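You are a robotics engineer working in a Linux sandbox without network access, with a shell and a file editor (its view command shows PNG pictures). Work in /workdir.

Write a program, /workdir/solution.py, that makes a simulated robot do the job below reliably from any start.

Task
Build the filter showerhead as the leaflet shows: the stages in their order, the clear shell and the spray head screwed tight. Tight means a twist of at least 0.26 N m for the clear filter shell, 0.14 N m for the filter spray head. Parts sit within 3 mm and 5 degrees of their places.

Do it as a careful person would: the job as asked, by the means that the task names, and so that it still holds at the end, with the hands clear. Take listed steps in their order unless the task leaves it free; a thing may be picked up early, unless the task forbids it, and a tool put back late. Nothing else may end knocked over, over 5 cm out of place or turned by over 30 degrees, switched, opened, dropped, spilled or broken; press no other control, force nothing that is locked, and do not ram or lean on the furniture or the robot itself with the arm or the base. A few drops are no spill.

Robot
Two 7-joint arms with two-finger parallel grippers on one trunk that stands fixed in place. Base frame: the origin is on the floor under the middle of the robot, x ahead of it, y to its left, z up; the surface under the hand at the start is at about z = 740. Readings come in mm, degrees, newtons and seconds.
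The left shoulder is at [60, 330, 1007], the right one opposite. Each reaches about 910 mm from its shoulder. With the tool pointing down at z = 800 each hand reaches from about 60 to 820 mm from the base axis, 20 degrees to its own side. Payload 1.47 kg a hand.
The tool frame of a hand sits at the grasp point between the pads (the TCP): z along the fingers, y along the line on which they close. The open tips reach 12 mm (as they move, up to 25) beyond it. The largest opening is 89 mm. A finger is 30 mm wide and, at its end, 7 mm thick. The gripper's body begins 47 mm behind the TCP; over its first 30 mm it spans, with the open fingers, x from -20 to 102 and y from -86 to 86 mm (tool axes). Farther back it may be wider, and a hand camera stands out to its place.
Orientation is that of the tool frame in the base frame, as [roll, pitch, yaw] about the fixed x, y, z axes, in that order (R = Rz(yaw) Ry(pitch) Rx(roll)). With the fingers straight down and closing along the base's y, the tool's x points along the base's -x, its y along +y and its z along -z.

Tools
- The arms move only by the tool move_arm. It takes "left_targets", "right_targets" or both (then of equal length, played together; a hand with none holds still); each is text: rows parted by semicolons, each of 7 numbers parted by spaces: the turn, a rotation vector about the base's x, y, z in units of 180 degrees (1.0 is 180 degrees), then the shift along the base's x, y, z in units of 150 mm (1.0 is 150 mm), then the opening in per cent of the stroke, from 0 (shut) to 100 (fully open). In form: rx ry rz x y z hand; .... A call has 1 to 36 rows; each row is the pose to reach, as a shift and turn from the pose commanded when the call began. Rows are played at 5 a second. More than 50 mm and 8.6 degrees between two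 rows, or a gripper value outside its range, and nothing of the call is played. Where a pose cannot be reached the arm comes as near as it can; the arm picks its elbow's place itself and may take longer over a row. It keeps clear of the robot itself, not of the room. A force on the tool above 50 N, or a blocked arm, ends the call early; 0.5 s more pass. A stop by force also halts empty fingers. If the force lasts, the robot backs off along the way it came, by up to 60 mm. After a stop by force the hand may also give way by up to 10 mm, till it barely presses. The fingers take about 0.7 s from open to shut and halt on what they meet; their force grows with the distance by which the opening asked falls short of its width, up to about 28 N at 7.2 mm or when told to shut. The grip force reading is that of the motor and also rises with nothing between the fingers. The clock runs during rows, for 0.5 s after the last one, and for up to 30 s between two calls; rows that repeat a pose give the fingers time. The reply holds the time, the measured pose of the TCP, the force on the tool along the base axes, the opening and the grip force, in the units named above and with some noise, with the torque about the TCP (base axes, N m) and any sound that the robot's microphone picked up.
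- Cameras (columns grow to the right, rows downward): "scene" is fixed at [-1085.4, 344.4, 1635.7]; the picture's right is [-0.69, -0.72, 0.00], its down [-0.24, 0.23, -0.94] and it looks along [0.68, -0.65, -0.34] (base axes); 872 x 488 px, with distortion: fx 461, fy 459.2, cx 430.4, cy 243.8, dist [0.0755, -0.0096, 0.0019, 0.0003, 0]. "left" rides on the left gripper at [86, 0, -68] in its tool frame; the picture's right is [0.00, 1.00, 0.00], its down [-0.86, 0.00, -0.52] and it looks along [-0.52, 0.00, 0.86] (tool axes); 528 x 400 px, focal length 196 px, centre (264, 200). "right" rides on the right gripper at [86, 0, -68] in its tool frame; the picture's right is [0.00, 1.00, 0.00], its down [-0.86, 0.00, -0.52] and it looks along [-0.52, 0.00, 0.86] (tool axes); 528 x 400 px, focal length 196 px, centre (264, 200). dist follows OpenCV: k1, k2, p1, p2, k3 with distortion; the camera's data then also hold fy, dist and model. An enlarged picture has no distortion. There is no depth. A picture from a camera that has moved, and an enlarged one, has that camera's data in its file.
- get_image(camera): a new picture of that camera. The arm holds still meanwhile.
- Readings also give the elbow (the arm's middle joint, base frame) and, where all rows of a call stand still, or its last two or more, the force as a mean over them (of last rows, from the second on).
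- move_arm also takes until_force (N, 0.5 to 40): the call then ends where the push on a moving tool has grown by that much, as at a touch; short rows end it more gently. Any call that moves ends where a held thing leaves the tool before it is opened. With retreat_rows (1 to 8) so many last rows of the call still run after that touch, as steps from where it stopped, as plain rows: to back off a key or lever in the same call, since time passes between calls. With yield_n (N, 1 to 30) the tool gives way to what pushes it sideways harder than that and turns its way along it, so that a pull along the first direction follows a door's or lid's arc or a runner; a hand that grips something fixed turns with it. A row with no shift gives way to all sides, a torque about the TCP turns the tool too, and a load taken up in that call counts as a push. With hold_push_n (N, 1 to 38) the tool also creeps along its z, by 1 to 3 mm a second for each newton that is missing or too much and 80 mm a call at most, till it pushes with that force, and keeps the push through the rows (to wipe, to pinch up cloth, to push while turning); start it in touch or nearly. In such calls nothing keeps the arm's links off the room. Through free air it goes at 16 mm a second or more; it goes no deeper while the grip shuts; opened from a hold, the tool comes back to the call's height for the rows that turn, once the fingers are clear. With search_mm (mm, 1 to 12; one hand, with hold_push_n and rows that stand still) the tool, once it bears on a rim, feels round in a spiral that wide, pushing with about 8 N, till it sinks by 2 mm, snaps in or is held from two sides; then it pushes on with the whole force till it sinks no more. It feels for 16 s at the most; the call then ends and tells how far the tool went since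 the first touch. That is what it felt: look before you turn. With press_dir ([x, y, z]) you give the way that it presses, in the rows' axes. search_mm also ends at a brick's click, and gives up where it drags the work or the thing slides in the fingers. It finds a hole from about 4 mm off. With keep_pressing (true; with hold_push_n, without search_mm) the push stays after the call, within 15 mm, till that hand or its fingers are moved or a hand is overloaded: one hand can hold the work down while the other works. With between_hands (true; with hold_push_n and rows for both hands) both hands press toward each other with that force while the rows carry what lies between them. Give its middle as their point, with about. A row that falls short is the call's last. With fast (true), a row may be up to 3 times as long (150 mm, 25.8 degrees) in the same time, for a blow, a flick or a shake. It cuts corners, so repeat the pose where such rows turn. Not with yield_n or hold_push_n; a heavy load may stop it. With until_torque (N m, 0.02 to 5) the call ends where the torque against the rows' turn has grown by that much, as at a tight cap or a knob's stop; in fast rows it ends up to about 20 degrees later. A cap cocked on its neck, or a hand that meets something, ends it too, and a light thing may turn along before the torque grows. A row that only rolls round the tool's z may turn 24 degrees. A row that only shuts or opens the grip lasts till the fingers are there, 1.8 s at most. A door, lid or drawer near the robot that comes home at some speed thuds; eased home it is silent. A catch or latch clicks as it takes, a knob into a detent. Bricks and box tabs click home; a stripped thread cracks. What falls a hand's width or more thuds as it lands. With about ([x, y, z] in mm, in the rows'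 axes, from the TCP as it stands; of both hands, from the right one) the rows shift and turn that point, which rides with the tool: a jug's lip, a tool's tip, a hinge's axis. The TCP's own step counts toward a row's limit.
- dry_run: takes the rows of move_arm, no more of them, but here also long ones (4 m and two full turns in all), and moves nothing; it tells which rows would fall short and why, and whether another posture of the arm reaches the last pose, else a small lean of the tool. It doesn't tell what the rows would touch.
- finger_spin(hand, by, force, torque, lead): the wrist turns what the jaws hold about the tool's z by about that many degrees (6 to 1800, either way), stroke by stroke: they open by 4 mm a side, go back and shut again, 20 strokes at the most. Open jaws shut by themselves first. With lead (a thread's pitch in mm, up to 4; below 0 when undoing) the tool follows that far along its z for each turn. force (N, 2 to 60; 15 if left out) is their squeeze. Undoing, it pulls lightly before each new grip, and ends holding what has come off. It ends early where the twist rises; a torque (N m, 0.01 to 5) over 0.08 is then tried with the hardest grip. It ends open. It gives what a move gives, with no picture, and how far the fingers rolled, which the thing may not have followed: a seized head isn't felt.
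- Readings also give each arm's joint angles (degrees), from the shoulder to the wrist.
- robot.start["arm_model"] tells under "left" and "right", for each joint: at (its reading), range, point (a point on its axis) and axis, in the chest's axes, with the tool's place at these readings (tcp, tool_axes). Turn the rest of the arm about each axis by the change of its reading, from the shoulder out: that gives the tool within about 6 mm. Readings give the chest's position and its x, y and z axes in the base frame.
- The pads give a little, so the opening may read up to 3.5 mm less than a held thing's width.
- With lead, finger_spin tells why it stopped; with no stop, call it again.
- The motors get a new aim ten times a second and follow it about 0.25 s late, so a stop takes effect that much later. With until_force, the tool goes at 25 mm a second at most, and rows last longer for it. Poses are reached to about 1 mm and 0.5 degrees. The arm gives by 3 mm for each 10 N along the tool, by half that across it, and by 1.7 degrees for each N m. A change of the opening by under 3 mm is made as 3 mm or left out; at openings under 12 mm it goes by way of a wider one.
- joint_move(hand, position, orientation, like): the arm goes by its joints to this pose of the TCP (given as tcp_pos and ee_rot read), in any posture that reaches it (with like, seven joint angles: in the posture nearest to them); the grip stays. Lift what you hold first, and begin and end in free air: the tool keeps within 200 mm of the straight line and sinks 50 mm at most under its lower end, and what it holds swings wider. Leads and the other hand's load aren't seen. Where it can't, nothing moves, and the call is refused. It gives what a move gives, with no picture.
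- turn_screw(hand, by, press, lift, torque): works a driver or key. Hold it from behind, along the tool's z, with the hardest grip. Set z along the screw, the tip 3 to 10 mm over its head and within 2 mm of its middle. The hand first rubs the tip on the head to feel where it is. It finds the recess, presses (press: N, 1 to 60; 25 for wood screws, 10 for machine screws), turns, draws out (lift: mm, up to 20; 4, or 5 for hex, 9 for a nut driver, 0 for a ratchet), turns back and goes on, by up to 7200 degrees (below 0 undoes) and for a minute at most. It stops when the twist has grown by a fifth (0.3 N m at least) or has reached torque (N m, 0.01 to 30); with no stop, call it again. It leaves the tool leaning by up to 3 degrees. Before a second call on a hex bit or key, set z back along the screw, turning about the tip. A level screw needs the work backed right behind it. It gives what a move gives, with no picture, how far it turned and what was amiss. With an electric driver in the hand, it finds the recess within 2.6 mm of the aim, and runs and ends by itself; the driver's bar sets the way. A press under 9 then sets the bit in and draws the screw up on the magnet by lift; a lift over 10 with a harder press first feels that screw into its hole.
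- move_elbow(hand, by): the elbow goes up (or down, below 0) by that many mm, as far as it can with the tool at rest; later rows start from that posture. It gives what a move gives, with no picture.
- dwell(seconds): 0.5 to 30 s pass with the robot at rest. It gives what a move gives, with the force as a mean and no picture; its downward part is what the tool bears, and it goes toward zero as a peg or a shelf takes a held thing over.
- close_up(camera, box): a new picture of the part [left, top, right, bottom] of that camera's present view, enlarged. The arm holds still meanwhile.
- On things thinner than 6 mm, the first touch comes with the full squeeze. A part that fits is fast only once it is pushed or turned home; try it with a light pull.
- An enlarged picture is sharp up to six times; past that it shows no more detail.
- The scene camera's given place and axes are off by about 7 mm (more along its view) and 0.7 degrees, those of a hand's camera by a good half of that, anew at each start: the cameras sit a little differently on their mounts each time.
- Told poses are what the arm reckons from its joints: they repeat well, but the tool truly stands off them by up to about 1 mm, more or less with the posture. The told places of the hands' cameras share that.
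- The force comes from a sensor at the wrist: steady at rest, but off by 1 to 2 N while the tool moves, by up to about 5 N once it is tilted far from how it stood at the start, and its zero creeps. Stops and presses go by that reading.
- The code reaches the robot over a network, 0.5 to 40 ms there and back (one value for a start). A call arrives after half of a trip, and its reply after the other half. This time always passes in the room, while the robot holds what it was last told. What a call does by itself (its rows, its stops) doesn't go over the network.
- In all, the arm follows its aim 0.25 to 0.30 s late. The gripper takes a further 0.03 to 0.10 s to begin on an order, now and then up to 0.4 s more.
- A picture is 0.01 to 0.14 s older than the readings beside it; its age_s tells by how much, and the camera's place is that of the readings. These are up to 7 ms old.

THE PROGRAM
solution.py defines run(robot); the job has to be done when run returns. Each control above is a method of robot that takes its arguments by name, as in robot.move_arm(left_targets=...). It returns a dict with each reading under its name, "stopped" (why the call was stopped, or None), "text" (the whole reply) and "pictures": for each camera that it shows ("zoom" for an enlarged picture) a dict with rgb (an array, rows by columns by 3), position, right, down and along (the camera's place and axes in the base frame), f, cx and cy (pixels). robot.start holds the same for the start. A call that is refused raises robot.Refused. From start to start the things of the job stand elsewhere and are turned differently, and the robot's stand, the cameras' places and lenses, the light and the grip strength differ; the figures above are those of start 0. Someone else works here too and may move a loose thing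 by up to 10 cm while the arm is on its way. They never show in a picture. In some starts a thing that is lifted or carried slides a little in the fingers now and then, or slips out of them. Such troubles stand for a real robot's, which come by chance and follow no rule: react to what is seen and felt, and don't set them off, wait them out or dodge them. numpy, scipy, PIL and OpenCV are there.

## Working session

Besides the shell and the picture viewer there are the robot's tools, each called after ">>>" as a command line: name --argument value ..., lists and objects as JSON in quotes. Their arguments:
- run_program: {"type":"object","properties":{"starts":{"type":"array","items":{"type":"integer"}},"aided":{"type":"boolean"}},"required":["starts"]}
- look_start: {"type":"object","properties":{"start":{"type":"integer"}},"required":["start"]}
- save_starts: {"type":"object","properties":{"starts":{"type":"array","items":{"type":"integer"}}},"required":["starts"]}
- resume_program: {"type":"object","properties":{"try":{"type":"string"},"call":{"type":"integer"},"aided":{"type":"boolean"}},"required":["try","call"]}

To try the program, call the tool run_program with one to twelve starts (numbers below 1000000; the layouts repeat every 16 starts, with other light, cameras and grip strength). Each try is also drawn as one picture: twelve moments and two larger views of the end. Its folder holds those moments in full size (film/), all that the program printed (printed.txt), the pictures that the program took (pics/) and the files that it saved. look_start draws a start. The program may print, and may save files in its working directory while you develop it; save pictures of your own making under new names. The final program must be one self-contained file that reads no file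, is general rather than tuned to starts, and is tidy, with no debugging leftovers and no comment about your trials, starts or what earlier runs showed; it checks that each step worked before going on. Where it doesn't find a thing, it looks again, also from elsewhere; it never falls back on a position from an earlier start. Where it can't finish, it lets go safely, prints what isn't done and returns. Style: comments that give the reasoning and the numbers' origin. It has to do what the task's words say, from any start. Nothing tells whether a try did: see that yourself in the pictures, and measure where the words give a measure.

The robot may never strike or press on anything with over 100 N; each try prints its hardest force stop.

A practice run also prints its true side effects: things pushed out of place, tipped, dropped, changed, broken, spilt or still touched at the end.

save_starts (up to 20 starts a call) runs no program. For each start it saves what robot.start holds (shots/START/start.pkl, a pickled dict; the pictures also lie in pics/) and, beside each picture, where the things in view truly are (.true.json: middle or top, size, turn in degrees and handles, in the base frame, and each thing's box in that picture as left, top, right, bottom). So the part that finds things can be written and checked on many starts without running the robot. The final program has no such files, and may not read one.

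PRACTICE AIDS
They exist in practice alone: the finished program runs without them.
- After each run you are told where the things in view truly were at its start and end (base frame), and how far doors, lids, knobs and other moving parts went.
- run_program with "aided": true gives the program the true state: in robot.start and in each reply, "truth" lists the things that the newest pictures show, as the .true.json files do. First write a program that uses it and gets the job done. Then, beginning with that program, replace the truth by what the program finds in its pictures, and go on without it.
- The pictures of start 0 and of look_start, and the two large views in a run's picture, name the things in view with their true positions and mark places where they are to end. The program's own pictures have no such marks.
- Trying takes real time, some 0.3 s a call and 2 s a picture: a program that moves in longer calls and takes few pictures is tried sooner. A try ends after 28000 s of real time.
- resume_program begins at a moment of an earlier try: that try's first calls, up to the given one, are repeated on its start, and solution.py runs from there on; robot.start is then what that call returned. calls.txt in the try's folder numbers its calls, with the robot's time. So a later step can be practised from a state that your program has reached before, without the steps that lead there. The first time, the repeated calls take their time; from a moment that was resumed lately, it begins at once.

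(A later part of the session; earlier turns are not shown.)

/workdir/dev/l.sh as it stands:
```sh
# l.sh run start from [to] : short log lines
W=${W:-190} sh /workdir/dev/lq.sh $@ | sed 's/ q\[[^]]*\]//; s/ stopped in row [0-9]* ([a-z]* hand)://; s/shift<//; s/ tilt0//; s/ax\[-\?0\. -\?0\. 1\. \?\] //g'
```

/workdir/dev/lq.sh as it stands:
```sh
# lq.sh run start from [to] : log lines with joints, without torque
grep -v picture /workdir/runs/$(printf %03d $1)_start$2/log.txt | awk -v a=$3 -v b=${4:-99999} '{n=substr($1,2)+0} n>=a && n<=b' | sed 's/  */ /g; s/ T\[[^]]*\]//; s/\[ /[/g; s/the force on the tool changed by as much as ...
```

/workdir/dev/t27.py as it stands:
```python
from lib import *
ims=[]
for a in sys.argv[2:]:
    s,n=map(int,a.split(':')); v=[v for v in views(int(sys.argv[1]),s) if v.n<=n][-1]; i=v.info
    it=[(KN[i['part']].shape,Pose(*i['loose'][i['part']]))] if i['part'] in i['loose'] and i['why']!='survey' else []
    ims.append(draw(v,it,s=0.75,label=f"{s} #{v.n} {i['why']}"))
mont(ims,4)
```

View /workdir/runs/074_start311/film.png

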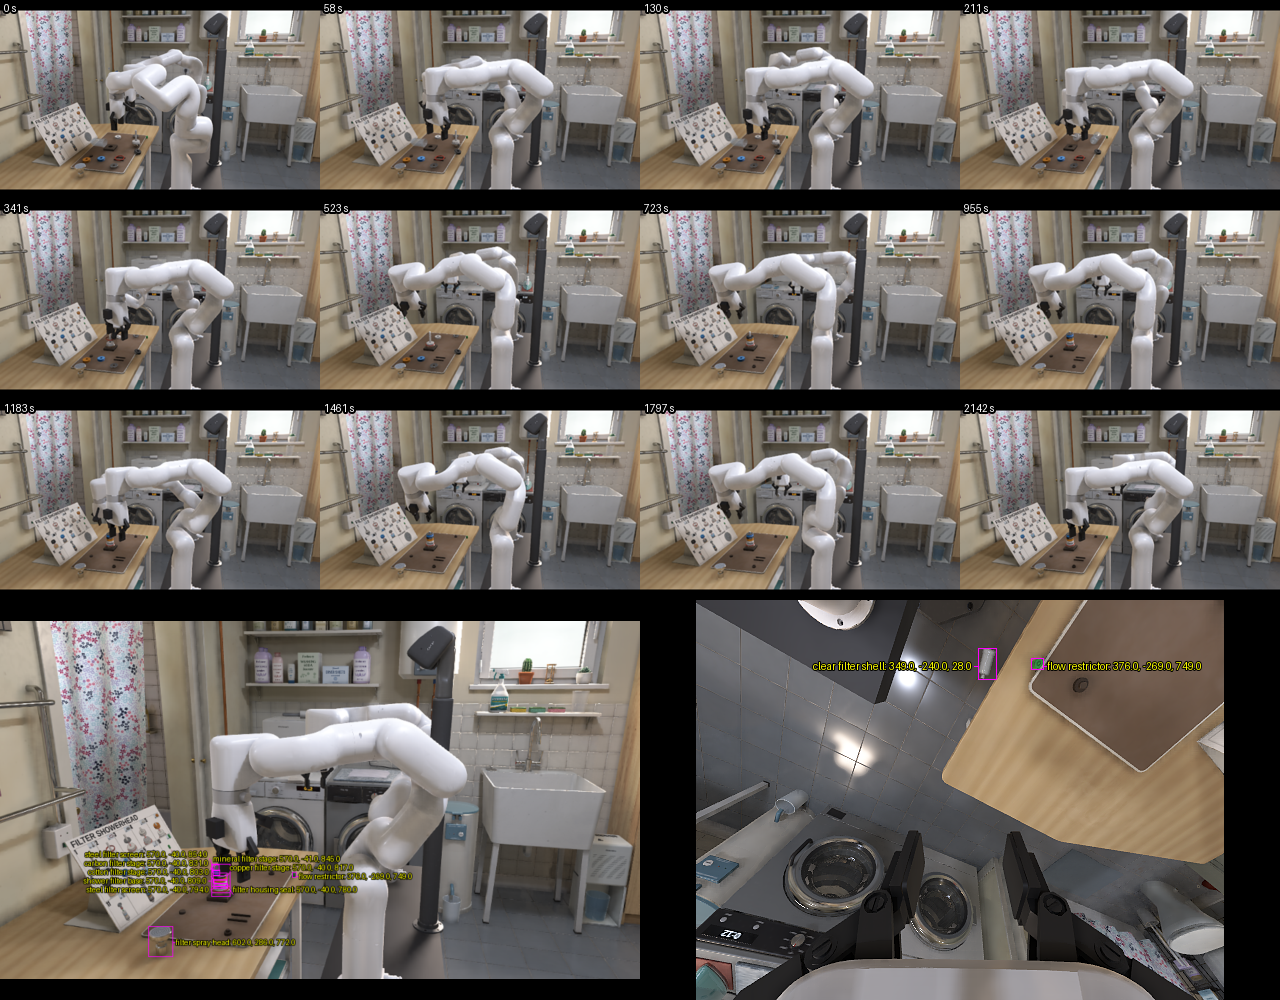

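```bash
cd /workdir/dev; grep -n -i -E "shell|thud|sound" ../runs/074_start311/log.txt | cut -c1-230 | head -50; sh l.sh 74 311 60 125 | grep -v -E "candidate|like|still|frame" | cut -c1-200
```

```text
77:#56    candidate shell [604.  -59.2 793.3] ax[ 0.98 -0.17 -0.02] q0.83 -> [612.5 -52.6 777.1] ax[ 0.99 -0.14 -0.02] q0.85 
80:#57    candidate shell [602.8 -37.8 793.4] ax[ 0.98 -0.17 -0.02] q0.81 -> [611.6 -51.6 778.9] ax[ 0.99 -0.14 -0.03] q0.68 
109:#66 LATER shell inf
125:#70    still shell 0.87 4.1
126:#70    still shell 0.89 1.3
135:#70 LATER shell inf
136:#70 MOVE shell [ 481.4 -220.5  777.5] ax[ 0.    1.   -0.02] q0.00
138:#71 PLAN shell right 43 hold [-55.    0.   11.9] ax[ 1.  0. -0.] q0.00 winding 188 gap 72
141:#73 INSPECT shell [612.5 -52.6 777.1] ax[ 0.99 -0.14 -0.02] q0.85 -> [612.3 -53.5 777.6] ax[ 0.99 -0.13 -0.03] q0.91 
170:#88    still shell 0.91 1.3
172:#89    candidate shell [ 480.1 -221.2  777.5] ax[ 0.    1.   -0.02] q0.92 -> [ 480.5 -220.8  777.5] ax[ 0.    1.   -0.03] q0.94 
212:#110    still shell 0.91 6.5
214:#111    candidate shell [ 486.9 -219.4  777.5] ax[ 0.    1.   -0.02] q0.89 -> [ 488.2 -220.9  777.2] ax[-0.    1.   -0.03] q0.93 
225:#117       follow<travel<let_go<build r t214.8/365 p[410.7 -99.  863.3] w90 tilt0 F[-0.1 -0.1 -1.5] T[ 0.09 -0.02 -0.01] op11.8 g28.2 q[-21  -1  54 136   2  44 -59] heard: thud
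249:#130    still shell 0.0 10.5
253:#131    candidate shell [ 418.1 -168.7  777.5] ax[-0.17  0.98 -0.02] q0.42 -> [424.  -49.9 777.3] ax[ 0.02 -1.    0.01] q0.30 
257:#133    candidate shell [ 407.7 -143.4  747.7] ax[0. 0. 1.] q0.39 -> [ 402.1 -141.9  747.7] ax[-0. -0.  1.] q0.17 
742:#458 STACK shell [0.11 3.27 2.27] [570.1 -36.9 784. ] ax[ 0.02 -0.04  1.  ] q0.25  True
747:#461 STACK shell [-0.15 -0.14  4.08] [569.8 -40.3 785.8] ax[-0.02  0.    1.  ] q0.22  True
751:#463 STACK shell [ 0.55 -0.53 -2.18] [570.5 -40.7 779.5] ax[0.01 0.01 1.  ] q0.29  True
760:#470 ROUND shell [584.1 -32.8 757.1] ax[-0.17 -0.04  0.98] q0.37 
783:#483    candidate shell [336.6  99.3 769.5] ax[-0.87 -0.5  -0.02] q0.60 -> [329.4 100.3 770.8] ax[-0.81 -0.58 -0.04] q0.26 
785:#484    candidate shell [ 804.4 -231.1  769.5] ax[ 0.94  0.34 -0.02] q0.51 -> [ 803.6 -218.1  769.4] ax[ 0.94  0.34 -0.02] q0.26 
787:#485    candidate shell [307.9  85.6 739.7] ax[0. 0. 1.] q0.53 -> [307.6  84.7 739.6] ax[ 0. -0.  1.] q0.32 
789:#486    candidate shell [ 836.8 -221.5  739.7] ax[0. 0. 1.] q0.37 -> [ 834.5 -218.   739.8] ax[ 0. -0.  1.] q0.15 
798:#493 ROUND shell [304.8 -10.4 736.3] ax[-0.01  1.   -0.01] q0.24 
807:#498    candidate shell [ 798.2 -182.6  769.5] ax[ 0.98 -0.17 -0.02] q0.37 -> [ 788.8 -187.4  769.8] ax[ 1.   -0.07 -0.02] q0.26 
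809:#499 ROUND shell [ 852.8 -192.2  768.5] ax[0. 0. 1.] q0.00 
810:#499 PRINT Trouble with the shell: the shell isn't in sight.
813:#501 STACK shell [0.65 2.48 1.95] [570.6 -37.6 783.7] ax[ 0.01 -0.03  1.  ] q0.28  True
818:#504 STACK shell [-0.05 -1.46  0.58] [569.9 -41.6 782.3] ax[-0.    0.03  1.  ] q0.24  True
822:#506 STACK shell [ 0.46 -0.35 -2.01] [570.4 -40.5 779.7] ax[ 0.01 -0.01  1.  ] q0.31  True
831:#513 ROUND shell [568.  -33.7 776.4] ax[ 0.46 -0.1   0.88] q0.32 
854:#526    candidate shell [336.1  98.3 769.5] ax[-0.87 -0.5  -0.02] q0.60 -> [331.2 100.8 772.6] ax[-0.81 -0.58 -0.07] q0.27 
856:#527    candidate shell [ 816.3 -228.2  769.5] ax[ 0.94  0.34 -0.02] q0.46 -> [ 803.4 -218.4  768.6] ax[ 0.94  0.34 -0.  ] q0.26 
858:#528    candidate shell [309.3  86.5 739.7] ax[0. 0. 1.] q0.52 -> [308.2  84.2 739.7] ax[ 0. -0.  1.] q0.31 
860:#529    candidate shell [ 838.4 -224.7  739.7] ax[0. 0. 1.] q0.40 -> [ 835.  -217.8  739.7] ax[0. 0. 1.] q0.14 
870:#537 ROUND shell [304.8  -5.1 735.9] ax[-0.01  1.   -0.01] q0.25 
879:#542    candidate shell [ 795.9 -185.   769.5] ax[ 0.98 -0.17 -0.02] q0.39 -> [ 788.9 -187.8  770.1] ax[ 1.   -0.06 -0.03] q0.25 
881:#543    candidate shell [ 827.  -206.1  739.7] ax[0. 0. 1.] q0.31 -> [ 818.4 -210.7  739.6] ax[ 0. -0.  1.] q0.13 
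883:#544 ROUND shell [ 850.5 -194.6  768.5] ax[0. 0. 1.] q0.00 
884:#544 PRINT Trouble with the shell: the shell isn't in sight.
887:#546 STACK shell [0.01 2.86 2.14] [570.  -37.3 783.8] ax[ 0.02 -0.03  1.  ] q0.26  True
892:#549 STACK shell [-1.21 -0.21  2.9 ] [568.7 -40.3 784.6] ax[0. 0. 1.] q0.24  True
896:#551 STACK shell [ 0.67 -0.15 -2.52] [570.6 -40.3 779.2] ax[ 0. -0.  1.] q0.29  True
905:#558 ROUND shell [584.1 -32.2 755.8] ax[-0.16 -0.04  0.99] q0.35 
928:#571    candidate shell [337.9  99.3 769.5] ax[-0.87 -0.5  -0.02] q0.60 -> [329.3  99.8 770.9] ax[-0.81 -0.58 -0.04] q0.26 
930:#572    candidate shell [ 805.6 -231.4  769.5] ax[ 0.94  0.34 -0.02] q0.47 -> [ 805.6 -217.6  769.9] ax[ 0.94  0.34 -0.03] q0.25 
932:#573    candidate shell [309.1  85.5 739.7] ax[0. 0. 1.] q0.53 -> [307.7  84.1 739.6] ax[ 0. -0.  1.] q0.32 
934:#574    candidate shell [ 841.7 -218.1  739.7] ax[0. 0. 1.] q0.33 -> [ 834.6 -217.9  739.7] ax[0. 0. 1.] q0.14 
#66 LATER spray head 17.0
#66 LATER lower screen 33.0
#66 LATER upper screen 22.0
#66 LATER shell inf
#66 LATER base 20.0
#66 LATER seal 121.0
#66 LATER cotton stage 20.0
#66 LATER copper stage 23.0
#66 LATER carbon stage 44.0
#66 LATER mineral stage 22.0
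#66 LATER restrictor 27.0
#67 follow<travel<overlook<survey r t117 p[519.5 -335. 1088. ] w90 tilt28 F[0.3 -0.4 0.3] op88.9 g0.0
#68 follow<travel<overlook<survey l t118 p[520.2 254.1 1088.6] w90 tilt28 F[0. 0.8 0.4] op88.9 g0.1
#70 LATER shell inf
#70 MOVE shell [481.4 -220.5 777.5] ax[0. 1. -0.02] q0.00
#71 follow<travel<park<use l t130 p[330.2 430.1 1067.2] w60 F[0. 0. -0.4] op88.9 g0.0
#71 PLAN shell right 43 hold [-55. 0. 11.9] ax[1. 0. -0.] q0.00 winding 188 gap 72
#72 follow<travel<pick<move r t134 p[667.7 -59.8 857.7] w188 tilt1 F[0. 0. 0.2] op71.8 g0.0
#73 INSPECT shell [612.5 -52.6 777.1] ax[0.99 -0.14 -0.02] q0.85 -> [612.3 -53.5 777.6] ax[0.99 -0.13 -0.03] q0.91 
#74 follow<settle<pick<move r t137 p[667.1 -60.8 848.5] w187 tilt2 F[-0.1 0. 0.1] op71.8 g0.0
#75 settle<pick<move<make_room r t138 p[667.2 -61. 848.1] w188 tilt2 F[-0.1 -0.1 0.1] op71.8 g0.1
#76 lower<pick<move r t141 p[666.9 -61.2 787.9] w188 tilt2 F[-0.1 0. 0.1] op71.8 g0.0
#77 THERE [0.19 0.12 0.01] [612.5 -53.3 777.6] ax[0.99 -0.13 -0.03] q0.96 
#78 grip<pick<move r t143 p[666.8 -61.1 788. ] w188 tilt2 F[-0.4 -0.2 0.2] op54.3 g27.7
#79 pick<move<make_room r t144 p[666.8 -60.9 807.9] w188 tilt2 F[0.1 -0.1 -0.8] op54.3 g27.6
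#80 follow<travel<let_go<move r t149 p[481.6 -166. 813.5] w90 tilt1 F[-0.2 0.2 -0.7] op54.3 g27.8
#81 follow<settle<let_go<move r t150 p[481.8 -166. 807.7] w90 tilt1 F[0. 0.1 -0.7] op54.3 g27.9
#82 lower<let_go<move r t152 p[482.1 -166.1 788.7] w90 tilt1 F[0. -0.1 -0.7] op54.3 g27.2
#83 grip<release<let_go r t154 p[482.1 -166.1 788.6] w90 tilt1 F[-0.1 -0.1 0.1] op62.3 g0.0
#84 release<let_go<move r t156 p[482. -165.2 834.6] w90 tilt1 F[0.1 -0.1 -0.1] op62.3 g0.1
#85 follow<travel<overlook<survey r t158 p[519.5 -335.8 1086.7] w90 tilt28 F[-0.1 -0.5 -0.1] op62.3 g0.0
#86 follow<travel<overlook<survey l t161 p[520.4 255.4 1087.8] w90 tilt28 F[-0.3 0.4 -0.2] op88.9 g0.1
#90 follow<travel<park<use l t168 p[330. 430.1 1067.3] w60 F[0. 0.3 -0.7] op88.9 g0.1
#90 PLAN base right 20 hold [0. 0. 90.] ax[0. 0. -1.] q0.00 winding 90 gap 30
#91 follow<travel<pick<fetch r t172 p[409.6 -97.4 907.7] w90 F[-0.1 -0.1 0.1] op30.4 g0.0
#92 INSPECT base [410.1 -98.6 747.8] q0.82 -> [410.5 -99.2 748.2] q0.80 
#93 follow<settle<pick<fetch r t173 p[410.9 -99.9 897.9] w90 F[0.1 0. 0.1] op30.4 g0.1
#94 settle<pick<fetch<advance r t174 p[410.7 -99.2 898.5] w90 F[-0.1 -0.1 0.1] op30.4 g0.1
#95 lower<pick<fetch r t178 p[410.5 -99.4 838.4] w90 F[0. -0.1 0.2] op30.4 g0.1
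#96 THERE [-0.18 -0.19 -0. ] [410.3 -99.3 748.2] q0.85 
#97 grip<pick<fetch r t179 p[410.4 -99.5 838.4] w90 F[-0.2 -0.1 0.1] op12.2 g27.8
#98 pick<fetch<advance r t180 p[410.7 -99.6 858. ] w90 F[0. 0. -1.8] op12.2 g27.9
#98 PLACING base 12 winding 117 fall 0.0
#99 follow<travel<vantage<locate_stack r t183 p[530.8 -37.8 881.7] w116 tilt1 F[-1.7 0.4 8.2] op11.8 g27.8
#100 travel<vantage<locate_stack r t185 p[529.1 -41. 1059. ] w117 F[0.1 -0.2 -1.9] op11.8 g27.5
#101 follow<travel<vantage<locate_stack r t188 p[329.7 -429.4 1068.6] w60 F[-0.1 0. -1.8] op11.8 g28.2
#102 swing_to<travel<vantage<locate_stack r t189 p[330.4 -430. 1068. ] w60 F[0. 0. -1.7] op11.8 g28.5
#103 follow<travel<vantage<locate_stack r t193 p[528.6 -40.3 873.3] w117 F[0. -0.1 -1.6] op11.8 g28.2
#104 LOCATE socket [569.35 -39.99 763.7 ] [569.51 -39.63 764.46]
#105 follow<travel<insert<advance r t194 p[570.3 -40.1 873.8] w116 F[-0.1 -0.2 -1.8] op11.8 g27.9
#106 HOLD base [570.4 -40. 783.6] ax[0. 0.01 1. ] q0.85 -> [570.9 -38.8 784. ] ax[0. -0.02 1. ] q0.26 | [570.9 -38.8 784. ] ax[0. -0.02 1. ] q0.26 [586.9 -7. 779.7] ax[-0.13 -0.27 0.95] q0.3
#106 PRINT Trouble with the base: the base doesn't sit in the fingers as it should.
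#107 follow<travel<overlook<survey r t198 p[518.6 -334.7 1088.3] w90 tilt28 F[0. -0.3 -1.5] op11.8 g27.9
#108 follow<travel<overlook<survey l t200 p[520.7 255. 1089.1] w90 tilt28 F[0. 0.6 -0.1] op88.9 g0.1
#112 follow<travel<park<use l t206 p[330. 430.5 1066.6] w60 F[0.1 0.5 -0.7] op88.9 g0.0
#112 PLACING base 12 winding 117 fall 0.0
#113 follow<travel<vantage<locate_stack r t210 p[529.5 -40.4 873.5] w117 F[0.3 0. -1.7] op11.8 g28.2
#114 LOCATE socket [569.51 -39.63 763.7 ] [569.39 -39.71 764.5 ]
#115 follow<travel<insert<advance r t211 p[569.2 -40.5 873.8] w117 F[0.1 -0.2 -1.7] op11.8 g28.0
#116 HOLD base [569.2 -39.9 783.6] q0.85 -> [569.1 -39.1 783.2] ax[-0.01 -0.01 1. ] q0.28 | [569.1 -39.1 783.2] ax[-0.01 -0.01 1. ] q0.28 [587.1 -5.7 782.1] ax[-0.14 -0.28 0.95
#116 PRINT Trouble with the base: the base doesn't sit in the fingers as it should.
#117 follow<travel<let_go<build r t214 p[410.7 -99. 863.3] w90 F[-0.1 -0.1 -1.5] op11.8 g28.2 heard: thud
#118 follow<settle<let_go<build r t215 p[409.8 -98.8 858.8] w90 F[0. -0.1 -1.7] op11.8 g28.3
#119 settle<let_go<build r t217 p[410.4 -99.8 858.6] w90 F[0. -0.1 -1.6] op11.8 g27.9
#120 settle<let_go<build r t218 p[410.7 -99.6 858.4] w90 F[0.1 0. -1.7] op11.8 g27.8
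#121 lower<let_go<build r t220 p[411.8 -98.2 843.1] w90 F[0.1 0. -1.7] op11.8 g28.0 (force)
#122 lower<let_go<build r t222 p[412.4 -96.2 841.7] w90 F[0.2 0. -0.5] op11.8 g28.0 (force)
#123 lower<let_go<build r t223 p[412.6 -95.5 840.7] w90 F[-0.8 1.5 3.6] op11.8 g28.3
#124 lower<let_go<build r t224 p[412.1 -96. 841. ] w90 F[0.6 1.4 1. ] op11.8 g28.2
#125 grip<release<let_go r t225 p[411.8 -96.6 840.7] w90 F[0. 0. -0.1] op20.1 g0.0
```

```bash
cd /workdir/dev; sh l.sh 74 311 125 165 | grep -v -E "like|still|frame" | cut -c1-200; OMP_NUM_THREADS=1 python t27.py 74 311:88 311:96 311:104 311:106 311:110 311:111 311:116 311:130
```

```text
#125 grip<release<let_go r t225 p[411.8 -96.6 840.7] w90 F[0. 0. -0.1] op20.1 g0.0
#126 release<let_go<build r t227 p[412. -96.1 902.7] w90 F[-0.1 0. 0. ] op20.1 g0.0
#127 follow<travel<overlook<survey r t230 p[519.5 -335.5 1087.9] w90 tilt28 F[0.1 -0.3 0.2] op20.1 g0.0
#128 follow<travel<overlook<survey l t233 p[520.4 254. 1087.9] w90 tilt28 F[-0.4 0.7 0.2] op88.9 g0.1
#131 candidate shell [418.1 -168.7 777.5] ax[-0.17 0.98 -0.02] q0.42 -> [424. -49.9 777.3] ax[0.02 -1. 0.01] q0.30 
#132 candidate base [415. -155.6 747.7] q0.67 -> [411.9 -159.5 747.4] q0.24 
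#133 candidate shell [407.7 -143.4 747.7] q0.39 -> [402.1 -141.9 747.7] q0.17 
#134 candidate base [423.5 -185.1 783.3] ax[-0.26 0.93 -0.25] q0.62 -> [418.7 -190.2 785.4] ax[-0.19 0.94 -0.28] q0.38 
#135 candidate base [391.5 -159.8 758.6] ax[0.79 -0.04 0.62] q0.61 -> [491.4 -176.9 814.7] ax[-0.84 0.11 -0.53] q0.28 
#136 follow<travel<park<use l t246 p[329.9 430.9 1067.8] w60 F[0.2 0.2 0. ] op88.9 g0.0
#137 follow<travel<vantage<look_round r t250 p[336.1 -155.7 1015.4] w-0 F[-0.4 -0.1 -0.2] op20.1 g0.0
#139 follow<travel<vantage<look_round r t253 p[401.6 -77.8 1016.8] w80 F[-0.1 0. 0.1] op20.1 g0.2
#141 follow<travel<vantage<look_round r t257 p[488.8 -129.1 1014.4] w160 F[0.1 0.1 -0.1] op20.1 g0.1
#142 free [412.3 -181.5 761. ] ax[0.01 0.83 0.55] q0.81 [412.3 -181.5 761. ] ax[0.01 0.83 0.55] q0.81 [412.3 -181.5 761. ] ax[0.01 0.83 0.55] q0.81 [412.3 -181.5 761. ] ax[0.01 0.83 0.55] q0
#142 ROUND base [412.3 -181.5 761. ] ax[0.01 0.83 0.55] q0.81 
#142 PLAN base right 67 hold [-23.3 0. 86.9] ax[0.26 0. -0.97] q0.00 winding 91 gap 30
#143 follow<travel<pick<fetch r t270 p[413.2 -106.5 881.5] w91 tilt42 F[0.2 0.6 -0.4] op30.0 g0.0
#144 INSPECT base [412.3 -181.5 761. ] ax[0.01 0.83 0.55] q0.81 -> [412.1 -182.3 760.9] ax[0.01 0.84 0.55] q0.86 
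#145 follow<settle<pick<fetch r t272 p[412.2 -107.3 870.2] w91 tilt42 F[0. 0.7 -0.3] op30.0 g0.1
#146 settle<pick<fetch<advance r t273 p[413.3 -107. 870.5] w91 tilt42 F[0.1 0.4 -0.4] op30.0 g0.1
#147 lower<pick<fetch r t277 p[413.2 -106.9 809.6] w91 tilt42 F[0.1 0.5 -0.3] op30.0 g0.1
#148 THERE [0.07 0.46 0.18] [412.1 -181.8 761.1] ax[0.01 0.84 0.55] q0.85 
#149 grip<pick<fetch r t278 p[413.1 -106.9 809.7] w91 tilt42 F[-0.2 0.5 -0.3] op11.8 g27.9
#150 pick<fetch<advance r t280 p[413.1 -106.3 829.6] w90 tilt41 F[0.1 0.5 -2. ] op11.8 g28.0
#150 PLACING base 24 winding 111 fall 0.0
#151 follow<travel<vantage<locate_stack r t283 p[569.5 -79.5 873.7] w111 tilt15 F[-0.7 0. -1.5] op11.8 g27.8
#152 LOCATE socket [569.39 -39.71 763.7 ] [569.58 -39.8 764.7 ]
#153 follow<travel<insert<advance r t284 p[569.7 -39.5 872.4] w111 tilt15 F[-0.1 -0.3 -1.4] op11.8 g27.8
#154 HOLD base [569.1 -39.6 783.1] ax[0.01 -0. 1. ] q0.85 -> [568.8 -39.3 783.3] ax[0.01 -0. 1. ] q0.87 | [568.8 -39.3 783.3] ax[0.01 -0. 1. ] q0.87 [567.7 -42. 782.3] ax[0.01 0.01 1. ] q0.7
#155 follow<settle<insert<advance r t285 p[569.5 -40.7 856. ] w111 tilt15 F[0. -0.1 -1.4] op11.8 g28.4
#156 settle<insert<advance<build r t287 p[569.4 -39. 855.7] w111 tilt15 F[0.1 0. -1.3] op11.8 g27.4
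#157 settle<insert<advance<build r t288 p[569.9 -40.1 855.4] w111 tilt15 F[0. -0.1 -1.4] op11.8 g28.0
#158 lower<insert<advance r t289 p[570.2 -39.8 852.7] w111 tilt15 F[0.1 -0.1 -1.3] op11.8 g27.6 (force)
#159 lower<insert<advance r t291 p[570.6 -39.1 852.8] w111 tilt15 F[-0.1 0.1 0.6] op11.8 g27.3 (force)
#159 LOWERED base short 16.0 
#160 insert<advance<build r t292 p[569.4 -39.2 862.8] w111 tilt15 F[-0.2 0.1 -1.4] op11.8 g28.5
#161 HOLD base [569.5 -39.5 773.7] q0.87 -> [569. -41.1 774.5] ax[0. 0.02 1. ] q0.81 | [569. -41.1 774.5] ax[0. 0.02 1. ] q0.81 [566.4 -49. 771.8] ax[0.07 0.23 0.97] q0.73 [566
#162 follow<settle<insert<advance r t293 p[570.1 -40.3 855. ] w108 tilt17 F[0.1 0. -1.3] op11.8 g28.2
#163 settle<insert<advance<build r t294 p[570.2 -40.2 854.8] w108 tilt17 F[0. -0.2 -1.2] op11.8 g27.6
#164 settle<insert<advance<build r t296 p[569.2 -39.3 854.9] w108 tilt17 F[0. 0. -1.3] op11.8 g27.6
#165 settle<insert<advance<build r t297 p[570.6 -39.9 855.2] w108 tilt17 F[-0.1 0. -1.3] op11.8 g28.2
```

View /workdir/dev/a.png

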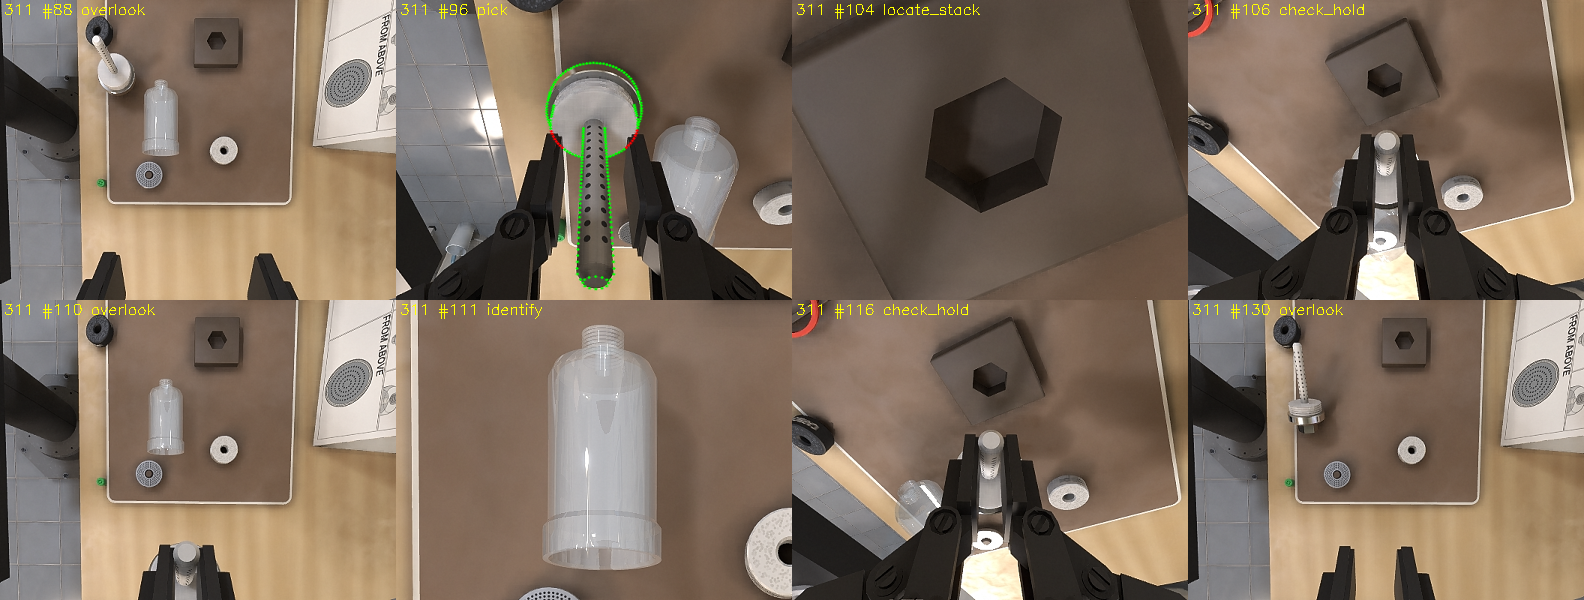

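```bash
cd /workdir/dev; W=170 sh l.sh 74 306 98 235 | grep -v -E "like|still|frame|settle<|candidate" | sed 's/ | .*//'; OMP_NUM_THREADS=1 python t27.py 74 306:104 306:108 306:110 306:114 306:121 306:128 306:140 306:200
```

```text
#98 grip<pick<fetch r t177 p[480.5 -145.9 839.1] w90 F[-0.5 -0.1 0.3] op11.6 g28.1
#99 pick<fetch<advance r t178 p[480.3 -146. 858.9] w90 F[-0.2 -0.2 -1.6] op11.6 g27.4
#99 PLACING base 8 winding 102 fall 0.0
#100 follow<travel<vantage<locate_stack r t181 p[550.1 -184.5 874.3] w102 tilt1 F[-0.1 -0.1 -1.5] op11.6 g28.0
#101 LOCATE socket [550.2 -144.77 764.43] [550.44 -144.75 765.36]
#102 follow<travel<insert<advance r t182 p[550.9 -145.4 875.1] w102 F[0.4 -1.8 -0.7] op11.6 g27.5
#103 HOLD base [551.5 -146. 785.1] ax[-0.01 0.01 1. ] q0.86 -> [545.2 -181.2 769. ] ax[0.02 0.17 0.99] q0.52
#107 lower<insert<advance r t187 p[554. -126.4 876.6] w102 tilt10 F[-0.1 -0.4 -1.3] op11.6 g27.9 (force)
#108 lower<insert<advance r t189 p[553.5 -126.7 875.9] w102 tilt10 F[0. -0.2 -1.1] op11.6 g28.3 (force)
#108 LOWERED base short 16.8 
#109 insert<advance<build r t190 p[553.8 -127.3 885.4] w102 tilt10 F[-0.1 -0.6 -0.8] op11.6 g28.2
#110 HOLD base [550.4 -144.9 774.7] q0.52 -> [549.6 -144.5 774.6] ax[0.01 0. 1. ] q0.33
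#110 PRINT Trouble with the base: the base doesn't sit in the fingers as it should.
#111 follow<travel<overlook<survey r t193 p[519.7 -439.2 1088.7] w90 tilt28 F[-0.1 -0.9 0. ] op11.6 g27.3
#112 follow<travel<overlook<survey l t196 p[521.7 150.4 1089. ] w90 tilt28 F[-0.2 0.6 0.3] op88.8 g0.1
#115 follow<travel<park<use l t200 p[328.9 430.2 1067.6] w60 F[0.3 0.2 0.3] op88.8 g0.1
#115 PLACING base 16 winding 102 fall 0.0
#116 follow<travel<vantage<locate_stack r t203 p[553.8 -166.4 895.3] w102 tilt10 F[-0.1 -0.5 -1. ] op11.6 g28.2
#117 LOCATE socket [550.44 -144.75 764.43] [550.31 -144.83 764.75]
#118 follow<travel<insert<advance r t205 p[554.3 -127.9 895.1] w102 tilt10 F[-0.2 -0.5 -1.2] op11.6 g28.2
#119 HOLD base [550. -145.1 784.4] ax[0.01 -0. 1. ] q0.52 -> [543.9 -177.1 798.3] ax[0.07 0.37 0.93] q0.62
#127 lower<insert<advance r t216 p[553.5 -136.6 873.4] w103 tilt31 F[-0.7 -1.2 1.7] op11.6 g28.0 (force)
#127 LOWERED base short 16.3 
#128 insert<advance<build r t217 p[553.1 -136.5 882.6] w103 tilt31 F[0.1 -1. -0.3] op11.6 g27.6
#129 HOLD base [550. -147.1 774. ] ax[0. 0.01 1. ] q0.62 -> [550.9 -146.1 774.5] ax[-0.01 0. 1. ] q0.59
#134 lower<insert<advance r t224 p[555.6 -136. 872.3] w114 tilt32 F[0.8 -0.6 1.7] op11.6 g27.9 (force)
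#135 lower<insert<advance r t225 p[554.9 -135.9 872.9] w114 tilt32 F[0.5 -0.7 0.3] op11.6 g27.9 (force)
#135 LOWERED base short 16.4 
#136 insert<advance<build r t226 p[554.8 -136.7 881.8] w114 tilt31 F[0. -1. -0.1] op11.6 g27.8
#137 HOLD base [550.3 -145.4 773.7] q0.59 -> [547.2 -152.4 779.9] ax[0.05 0.11 0.99] q0.67
#145 lower<insert<advance r t238 p[550.3 -137.9 871.1] w84 tilt39 F[-0.2 -0.8 0.5] op11.6 g27.6 (force)
#145 LOWERED base short 19.5 
#146 insert<advance<build r t239 p[550.6 -138.1 877.4] w84 tilt39 F[-0.2 -1. 0.3] op11.6 g27.7
#147 HOLD base [550.7 -142.7 774.2] ax[-0. -0.01 1. ] q0.67 -> [549.6 -139.2 773.8] ax[0. -0.02 1. ] q0.61
#149 lower<insert<advance r t242 p[552.9 -141. 871.2] w104 tilt37 F[-0.1 -1. 0.5] op11.6 g27.8 (force)
#149 LOWERED base short 19.2 
#150 insert<advance<build r t243 p[553.1 -141.1 877.9] w104 tilt37 F[-0.1 -1.1 0.2] op11.6 g28.2
#151 HOLD base [551.6 -144.3 774.4] q0.61 -> [550.8 -142. 789.2] ax[0.01 -0.02 1. ] q0.63
#154 lower<insert<advance r t249 p[551.3 -141.4 853.2] w129 tilt37 F[0.1 -0.9 0.2] op11.6 g27.7 (force)
#155 lower<insert<advance r t250 p[551.8 -140.9 853. ] w129 tilt37 F[0.4 -0.9 1.5] op11.6 g27.7 (force)
#155 LOWERED base short 15.8 
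#156 insert<advance<build r t251 p[551.1 -141.3 862.6] w129 tilt37 F[0. -1.2 -0.2] op11.6 g28.5
#157 HOLD base [548.5 -142. 773.9] ax[-0. -0.01 1. ] q0.63 -> [548.3 -144.3 773.5] ax[-0.01 0.01 1. ] q0.57
#162 lower<insert<advance r t258 p[555.2 -142.8 852.7] w130 tilt37 F[0.2 -0.9 2.1] op11.6 g27.9 (force)
#163 lower<insert<advance r t259 p[554.7 -142.5 852.3] w130 tilt37 F[0.1 -0.9 2.2] op11.6 g27.9 (force)
#163 LOWERED base short 14.8 
#164 insert<advance<build r t260 p[554. -143.5 863. ] w130 tilt37 F[0.2 -0.9 0. ] op11.6 g27.3
#165 HOLD base [550.3 -145.7 773.9] q0.57 -> [542.6 -153.9 769. ] ax[0.04 0.02 1. ] q0.67
#168 lower<insert<advance r t266 p[553.8 -132.5 856.9] w104 tilt39 F[-0.2 -0.9 2.6] op11.6 g27.9 (force)
#169 lower<insert<advance r t267 p[553.7 -133.3 856.4] w104 tilt39 F[-0.2 -1.1 0.5] op11.6 g27.9 (force)
#169 LOWERED base short 13.4 
#170 insert<advance<build r t268 p[553.4 -132.4 869. ] w104 tilt39 F[0.1 -1.3 0.5] op11.6 g27.9
#171 HOLD base [550.4 -143.6 774.4] q0.67 -> [550.2 -142.6 774.7] ax[-0. -0.01 1. ] q0.60
#173 lower<insert<advance r t274 p[547.8 -136.2 850.7] w73 tilt38 F[-0.7 -1.8 0.8] op11.6 g27.5 (force)
#174 lower<insert<advance r t275 p[547.2 -134.7 850.7] w73 tilt39 F[-0.1 -0.6 0.6] op11.6 g27.1 (force)
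#174 LOWERED base short 8.0 
#175 insert<advance<build r t276 p[547.1 -135.4 868.5] w73 tilt39 F[-0.2 -0.7 0.5] op11.6 g27.6
#176 HOLD base [549.7 -146.5 774.2] q0.60 -> [548.3 -144.6 774.1] ax[0.01 -0.01 1. ] q0.51
#181 lower<insert<advance r t283 p[549.2 -134.7 850.2] w72 tilt38 F[-0.4 -0.6 1.9] op11.6 g27.7 (force)
#182 lower<insert<advance r t285 p[549.2 -134.4 850.1] w72 tilt38 F[-0.5 -0.6 2.5] op11.6 g27.8 (force)
#182 LOWERED base short 7.4 
#183 insert<advance<build r t286 p[549.4 -134.5 868.8] w72 tilt38 F[-0.2 -0.8 0.1] op11.6 g27.9
#184 HOLD base [551.6 -144.7 774.5] ax[0. 0.01 1. ] q0.51 -> [550.9 -143. 774.4] ax[0.01 -0.01 1. ] q0.52
#192 lower<insert<advance r t299 p[552.3 -135.5 849.7] w105 tilt38 F[-0.5 -0.8 2.8] op11.6 g27.5 (force)
#193 lower<insert<advance r t300 p[552.5 -135.7 849.2] w105 tilt38 F[-0.7 -0.8 4.3] op11.6 g27.3 (force)
#193 LOWERED base short 6.4 
#194 insert<advance<build r t301 p[551.6 -136.6 868.9] w105 tilt37 F[0.2 -0.8 0.5] op11.6 g28.3
#195 HOLD base [548.2 -145.4 774.6] q0.52 -> [548.8 -144.9 774.5] q0.54
#199 lower<insert<advance r t310 p[557.2 -138.9 848.5] w129 tilt37 F[0.1 -0.4 1.4] op11.6 g27.8 (force)
#200 lower<insert<advance r t311 p[557.8 -138.9 847.9] w129 tilt37 F[-1.2 -1.3 4.1] op11.6 g28.0 (force)
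#200 LOWERED base short 5.1 
#201 insert<advance<build r t312 p[556.8 -139.6 868.4] w129 tilt37 F[0.1 -0.7 0.1] op11.6 g28.0
#202 HOLD base [550.4 -145.9 774. ] q0.54 -> [551.3 -145.7 774.1] ax[-0.01 -0.01 1. ] q0.53
#205 lower<insert<advance r t317 p[558.3 -135.6 846.6] w131 tilt37 F[0. -0.9 2. ] op11.6 g28.0 (force)
#206 lower<insert<advance r t318 p[558.4 -135.8 845.9] w131 tilt36 F[-0.6 -1. 1.8] op11.6 g28.1 (force)
#206 LOWERED base short 3.3 
#207 insert<advance<build r t319 p[558.3 -135.4 869.4] w131 tilt37 F[0.2 -0.9 0.3] op11.6 g27.9
#207 PRINT Trouble with the base: it doesn't go in.
#208 follow<travel<let_go<build r t323 p[481.1 -136.9 868.1] w90 tilt36 F[0.1 -0.7 0.6] op11.6 g27.9
#211 lower<let_go<build r t327 p[481.4 -136. 843. ] w90 tilt36 F[0.1 -0.8 0.7] op11.6 g28.4
#212 grip<release<let_go r t328 p[481.4 -137. 843. ] w90 tilt36 F[0.2 -0.9 2.1] op20.0 g0.0
#213 release<let_go<build r t330 p[481.2 -136.4 906. ] w90 tilt36 F[-0.1 -0.8 1.7] op20.0 g0.0
#214 follow<travel<overlook<survey r t334 p[519.2 -440. 1088.6] w90 tilt28 F[-0.1 -0.5 1.5] op20.0 g0.1
#215 follow<travel<overlook<survey l t337 p[521.2 149.6 1089.3] w90 tilt28 F[0.1 0.2 0.5] op88.8 g0.0
#223 MOVE base [516.4 26.1 748.4] q0.00
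#224 follow<travel<park<use l t354 p[329.4 430. 1067.5] w60 F[0.1 0. 0.3] op88.8 g0.0
#224 PLAN base right 114 hold [-72.4 0. 34.3] ax[0.97 0. -0.26] q0.00 winding 89 gap 30
#225 follow<travel<pick<move r t357 p[462.4 -90. 848.4] w89 tilt30 F[-0.5 0.8 -0.5] op30.0 g0.1
#226 INSPECT base [463.3 -170.8 784.1] ax[-0.01 0.97 -0.25] q0.75 -> [464.3 -172.5 784.6] ax[-0.01 0.97 -0.25] q0.85 
#228 lower<pick<move r t362 p[463.6 -92.8 778.9] w89 tilt30 F[-0.4 1.1 -0.7] op30.0 g0.0
#229 THERE [-0.21 0.31 -0.13] [464.1 -172.2 784.5] ax[-0.01 0.97 -0.25] q0.89 
#230 grip<pick<move r t364 p[463.7 -92.8 779. ] w89 tilt30 F[-0.1 1.2 -0.6] op11.6 g27.8
#231 pick<move<fetch r t365 p[463.8 -92.9 797.9] w89 tilt29 F[-0.3 0.8 -2.5] op11.6 g27.8
#232 follow<travel<let_go<move r t370 p[494.9 2.2 862.5] w189 tilt35 F[0.1 0. -1.2] op11.6 g27.6
#233 follow<travel<let_go<move r t373 p[506.1 36. 851.3] w225 tilt74 F[-0.1 1.4 -1.5] op11.6 g28.2
```

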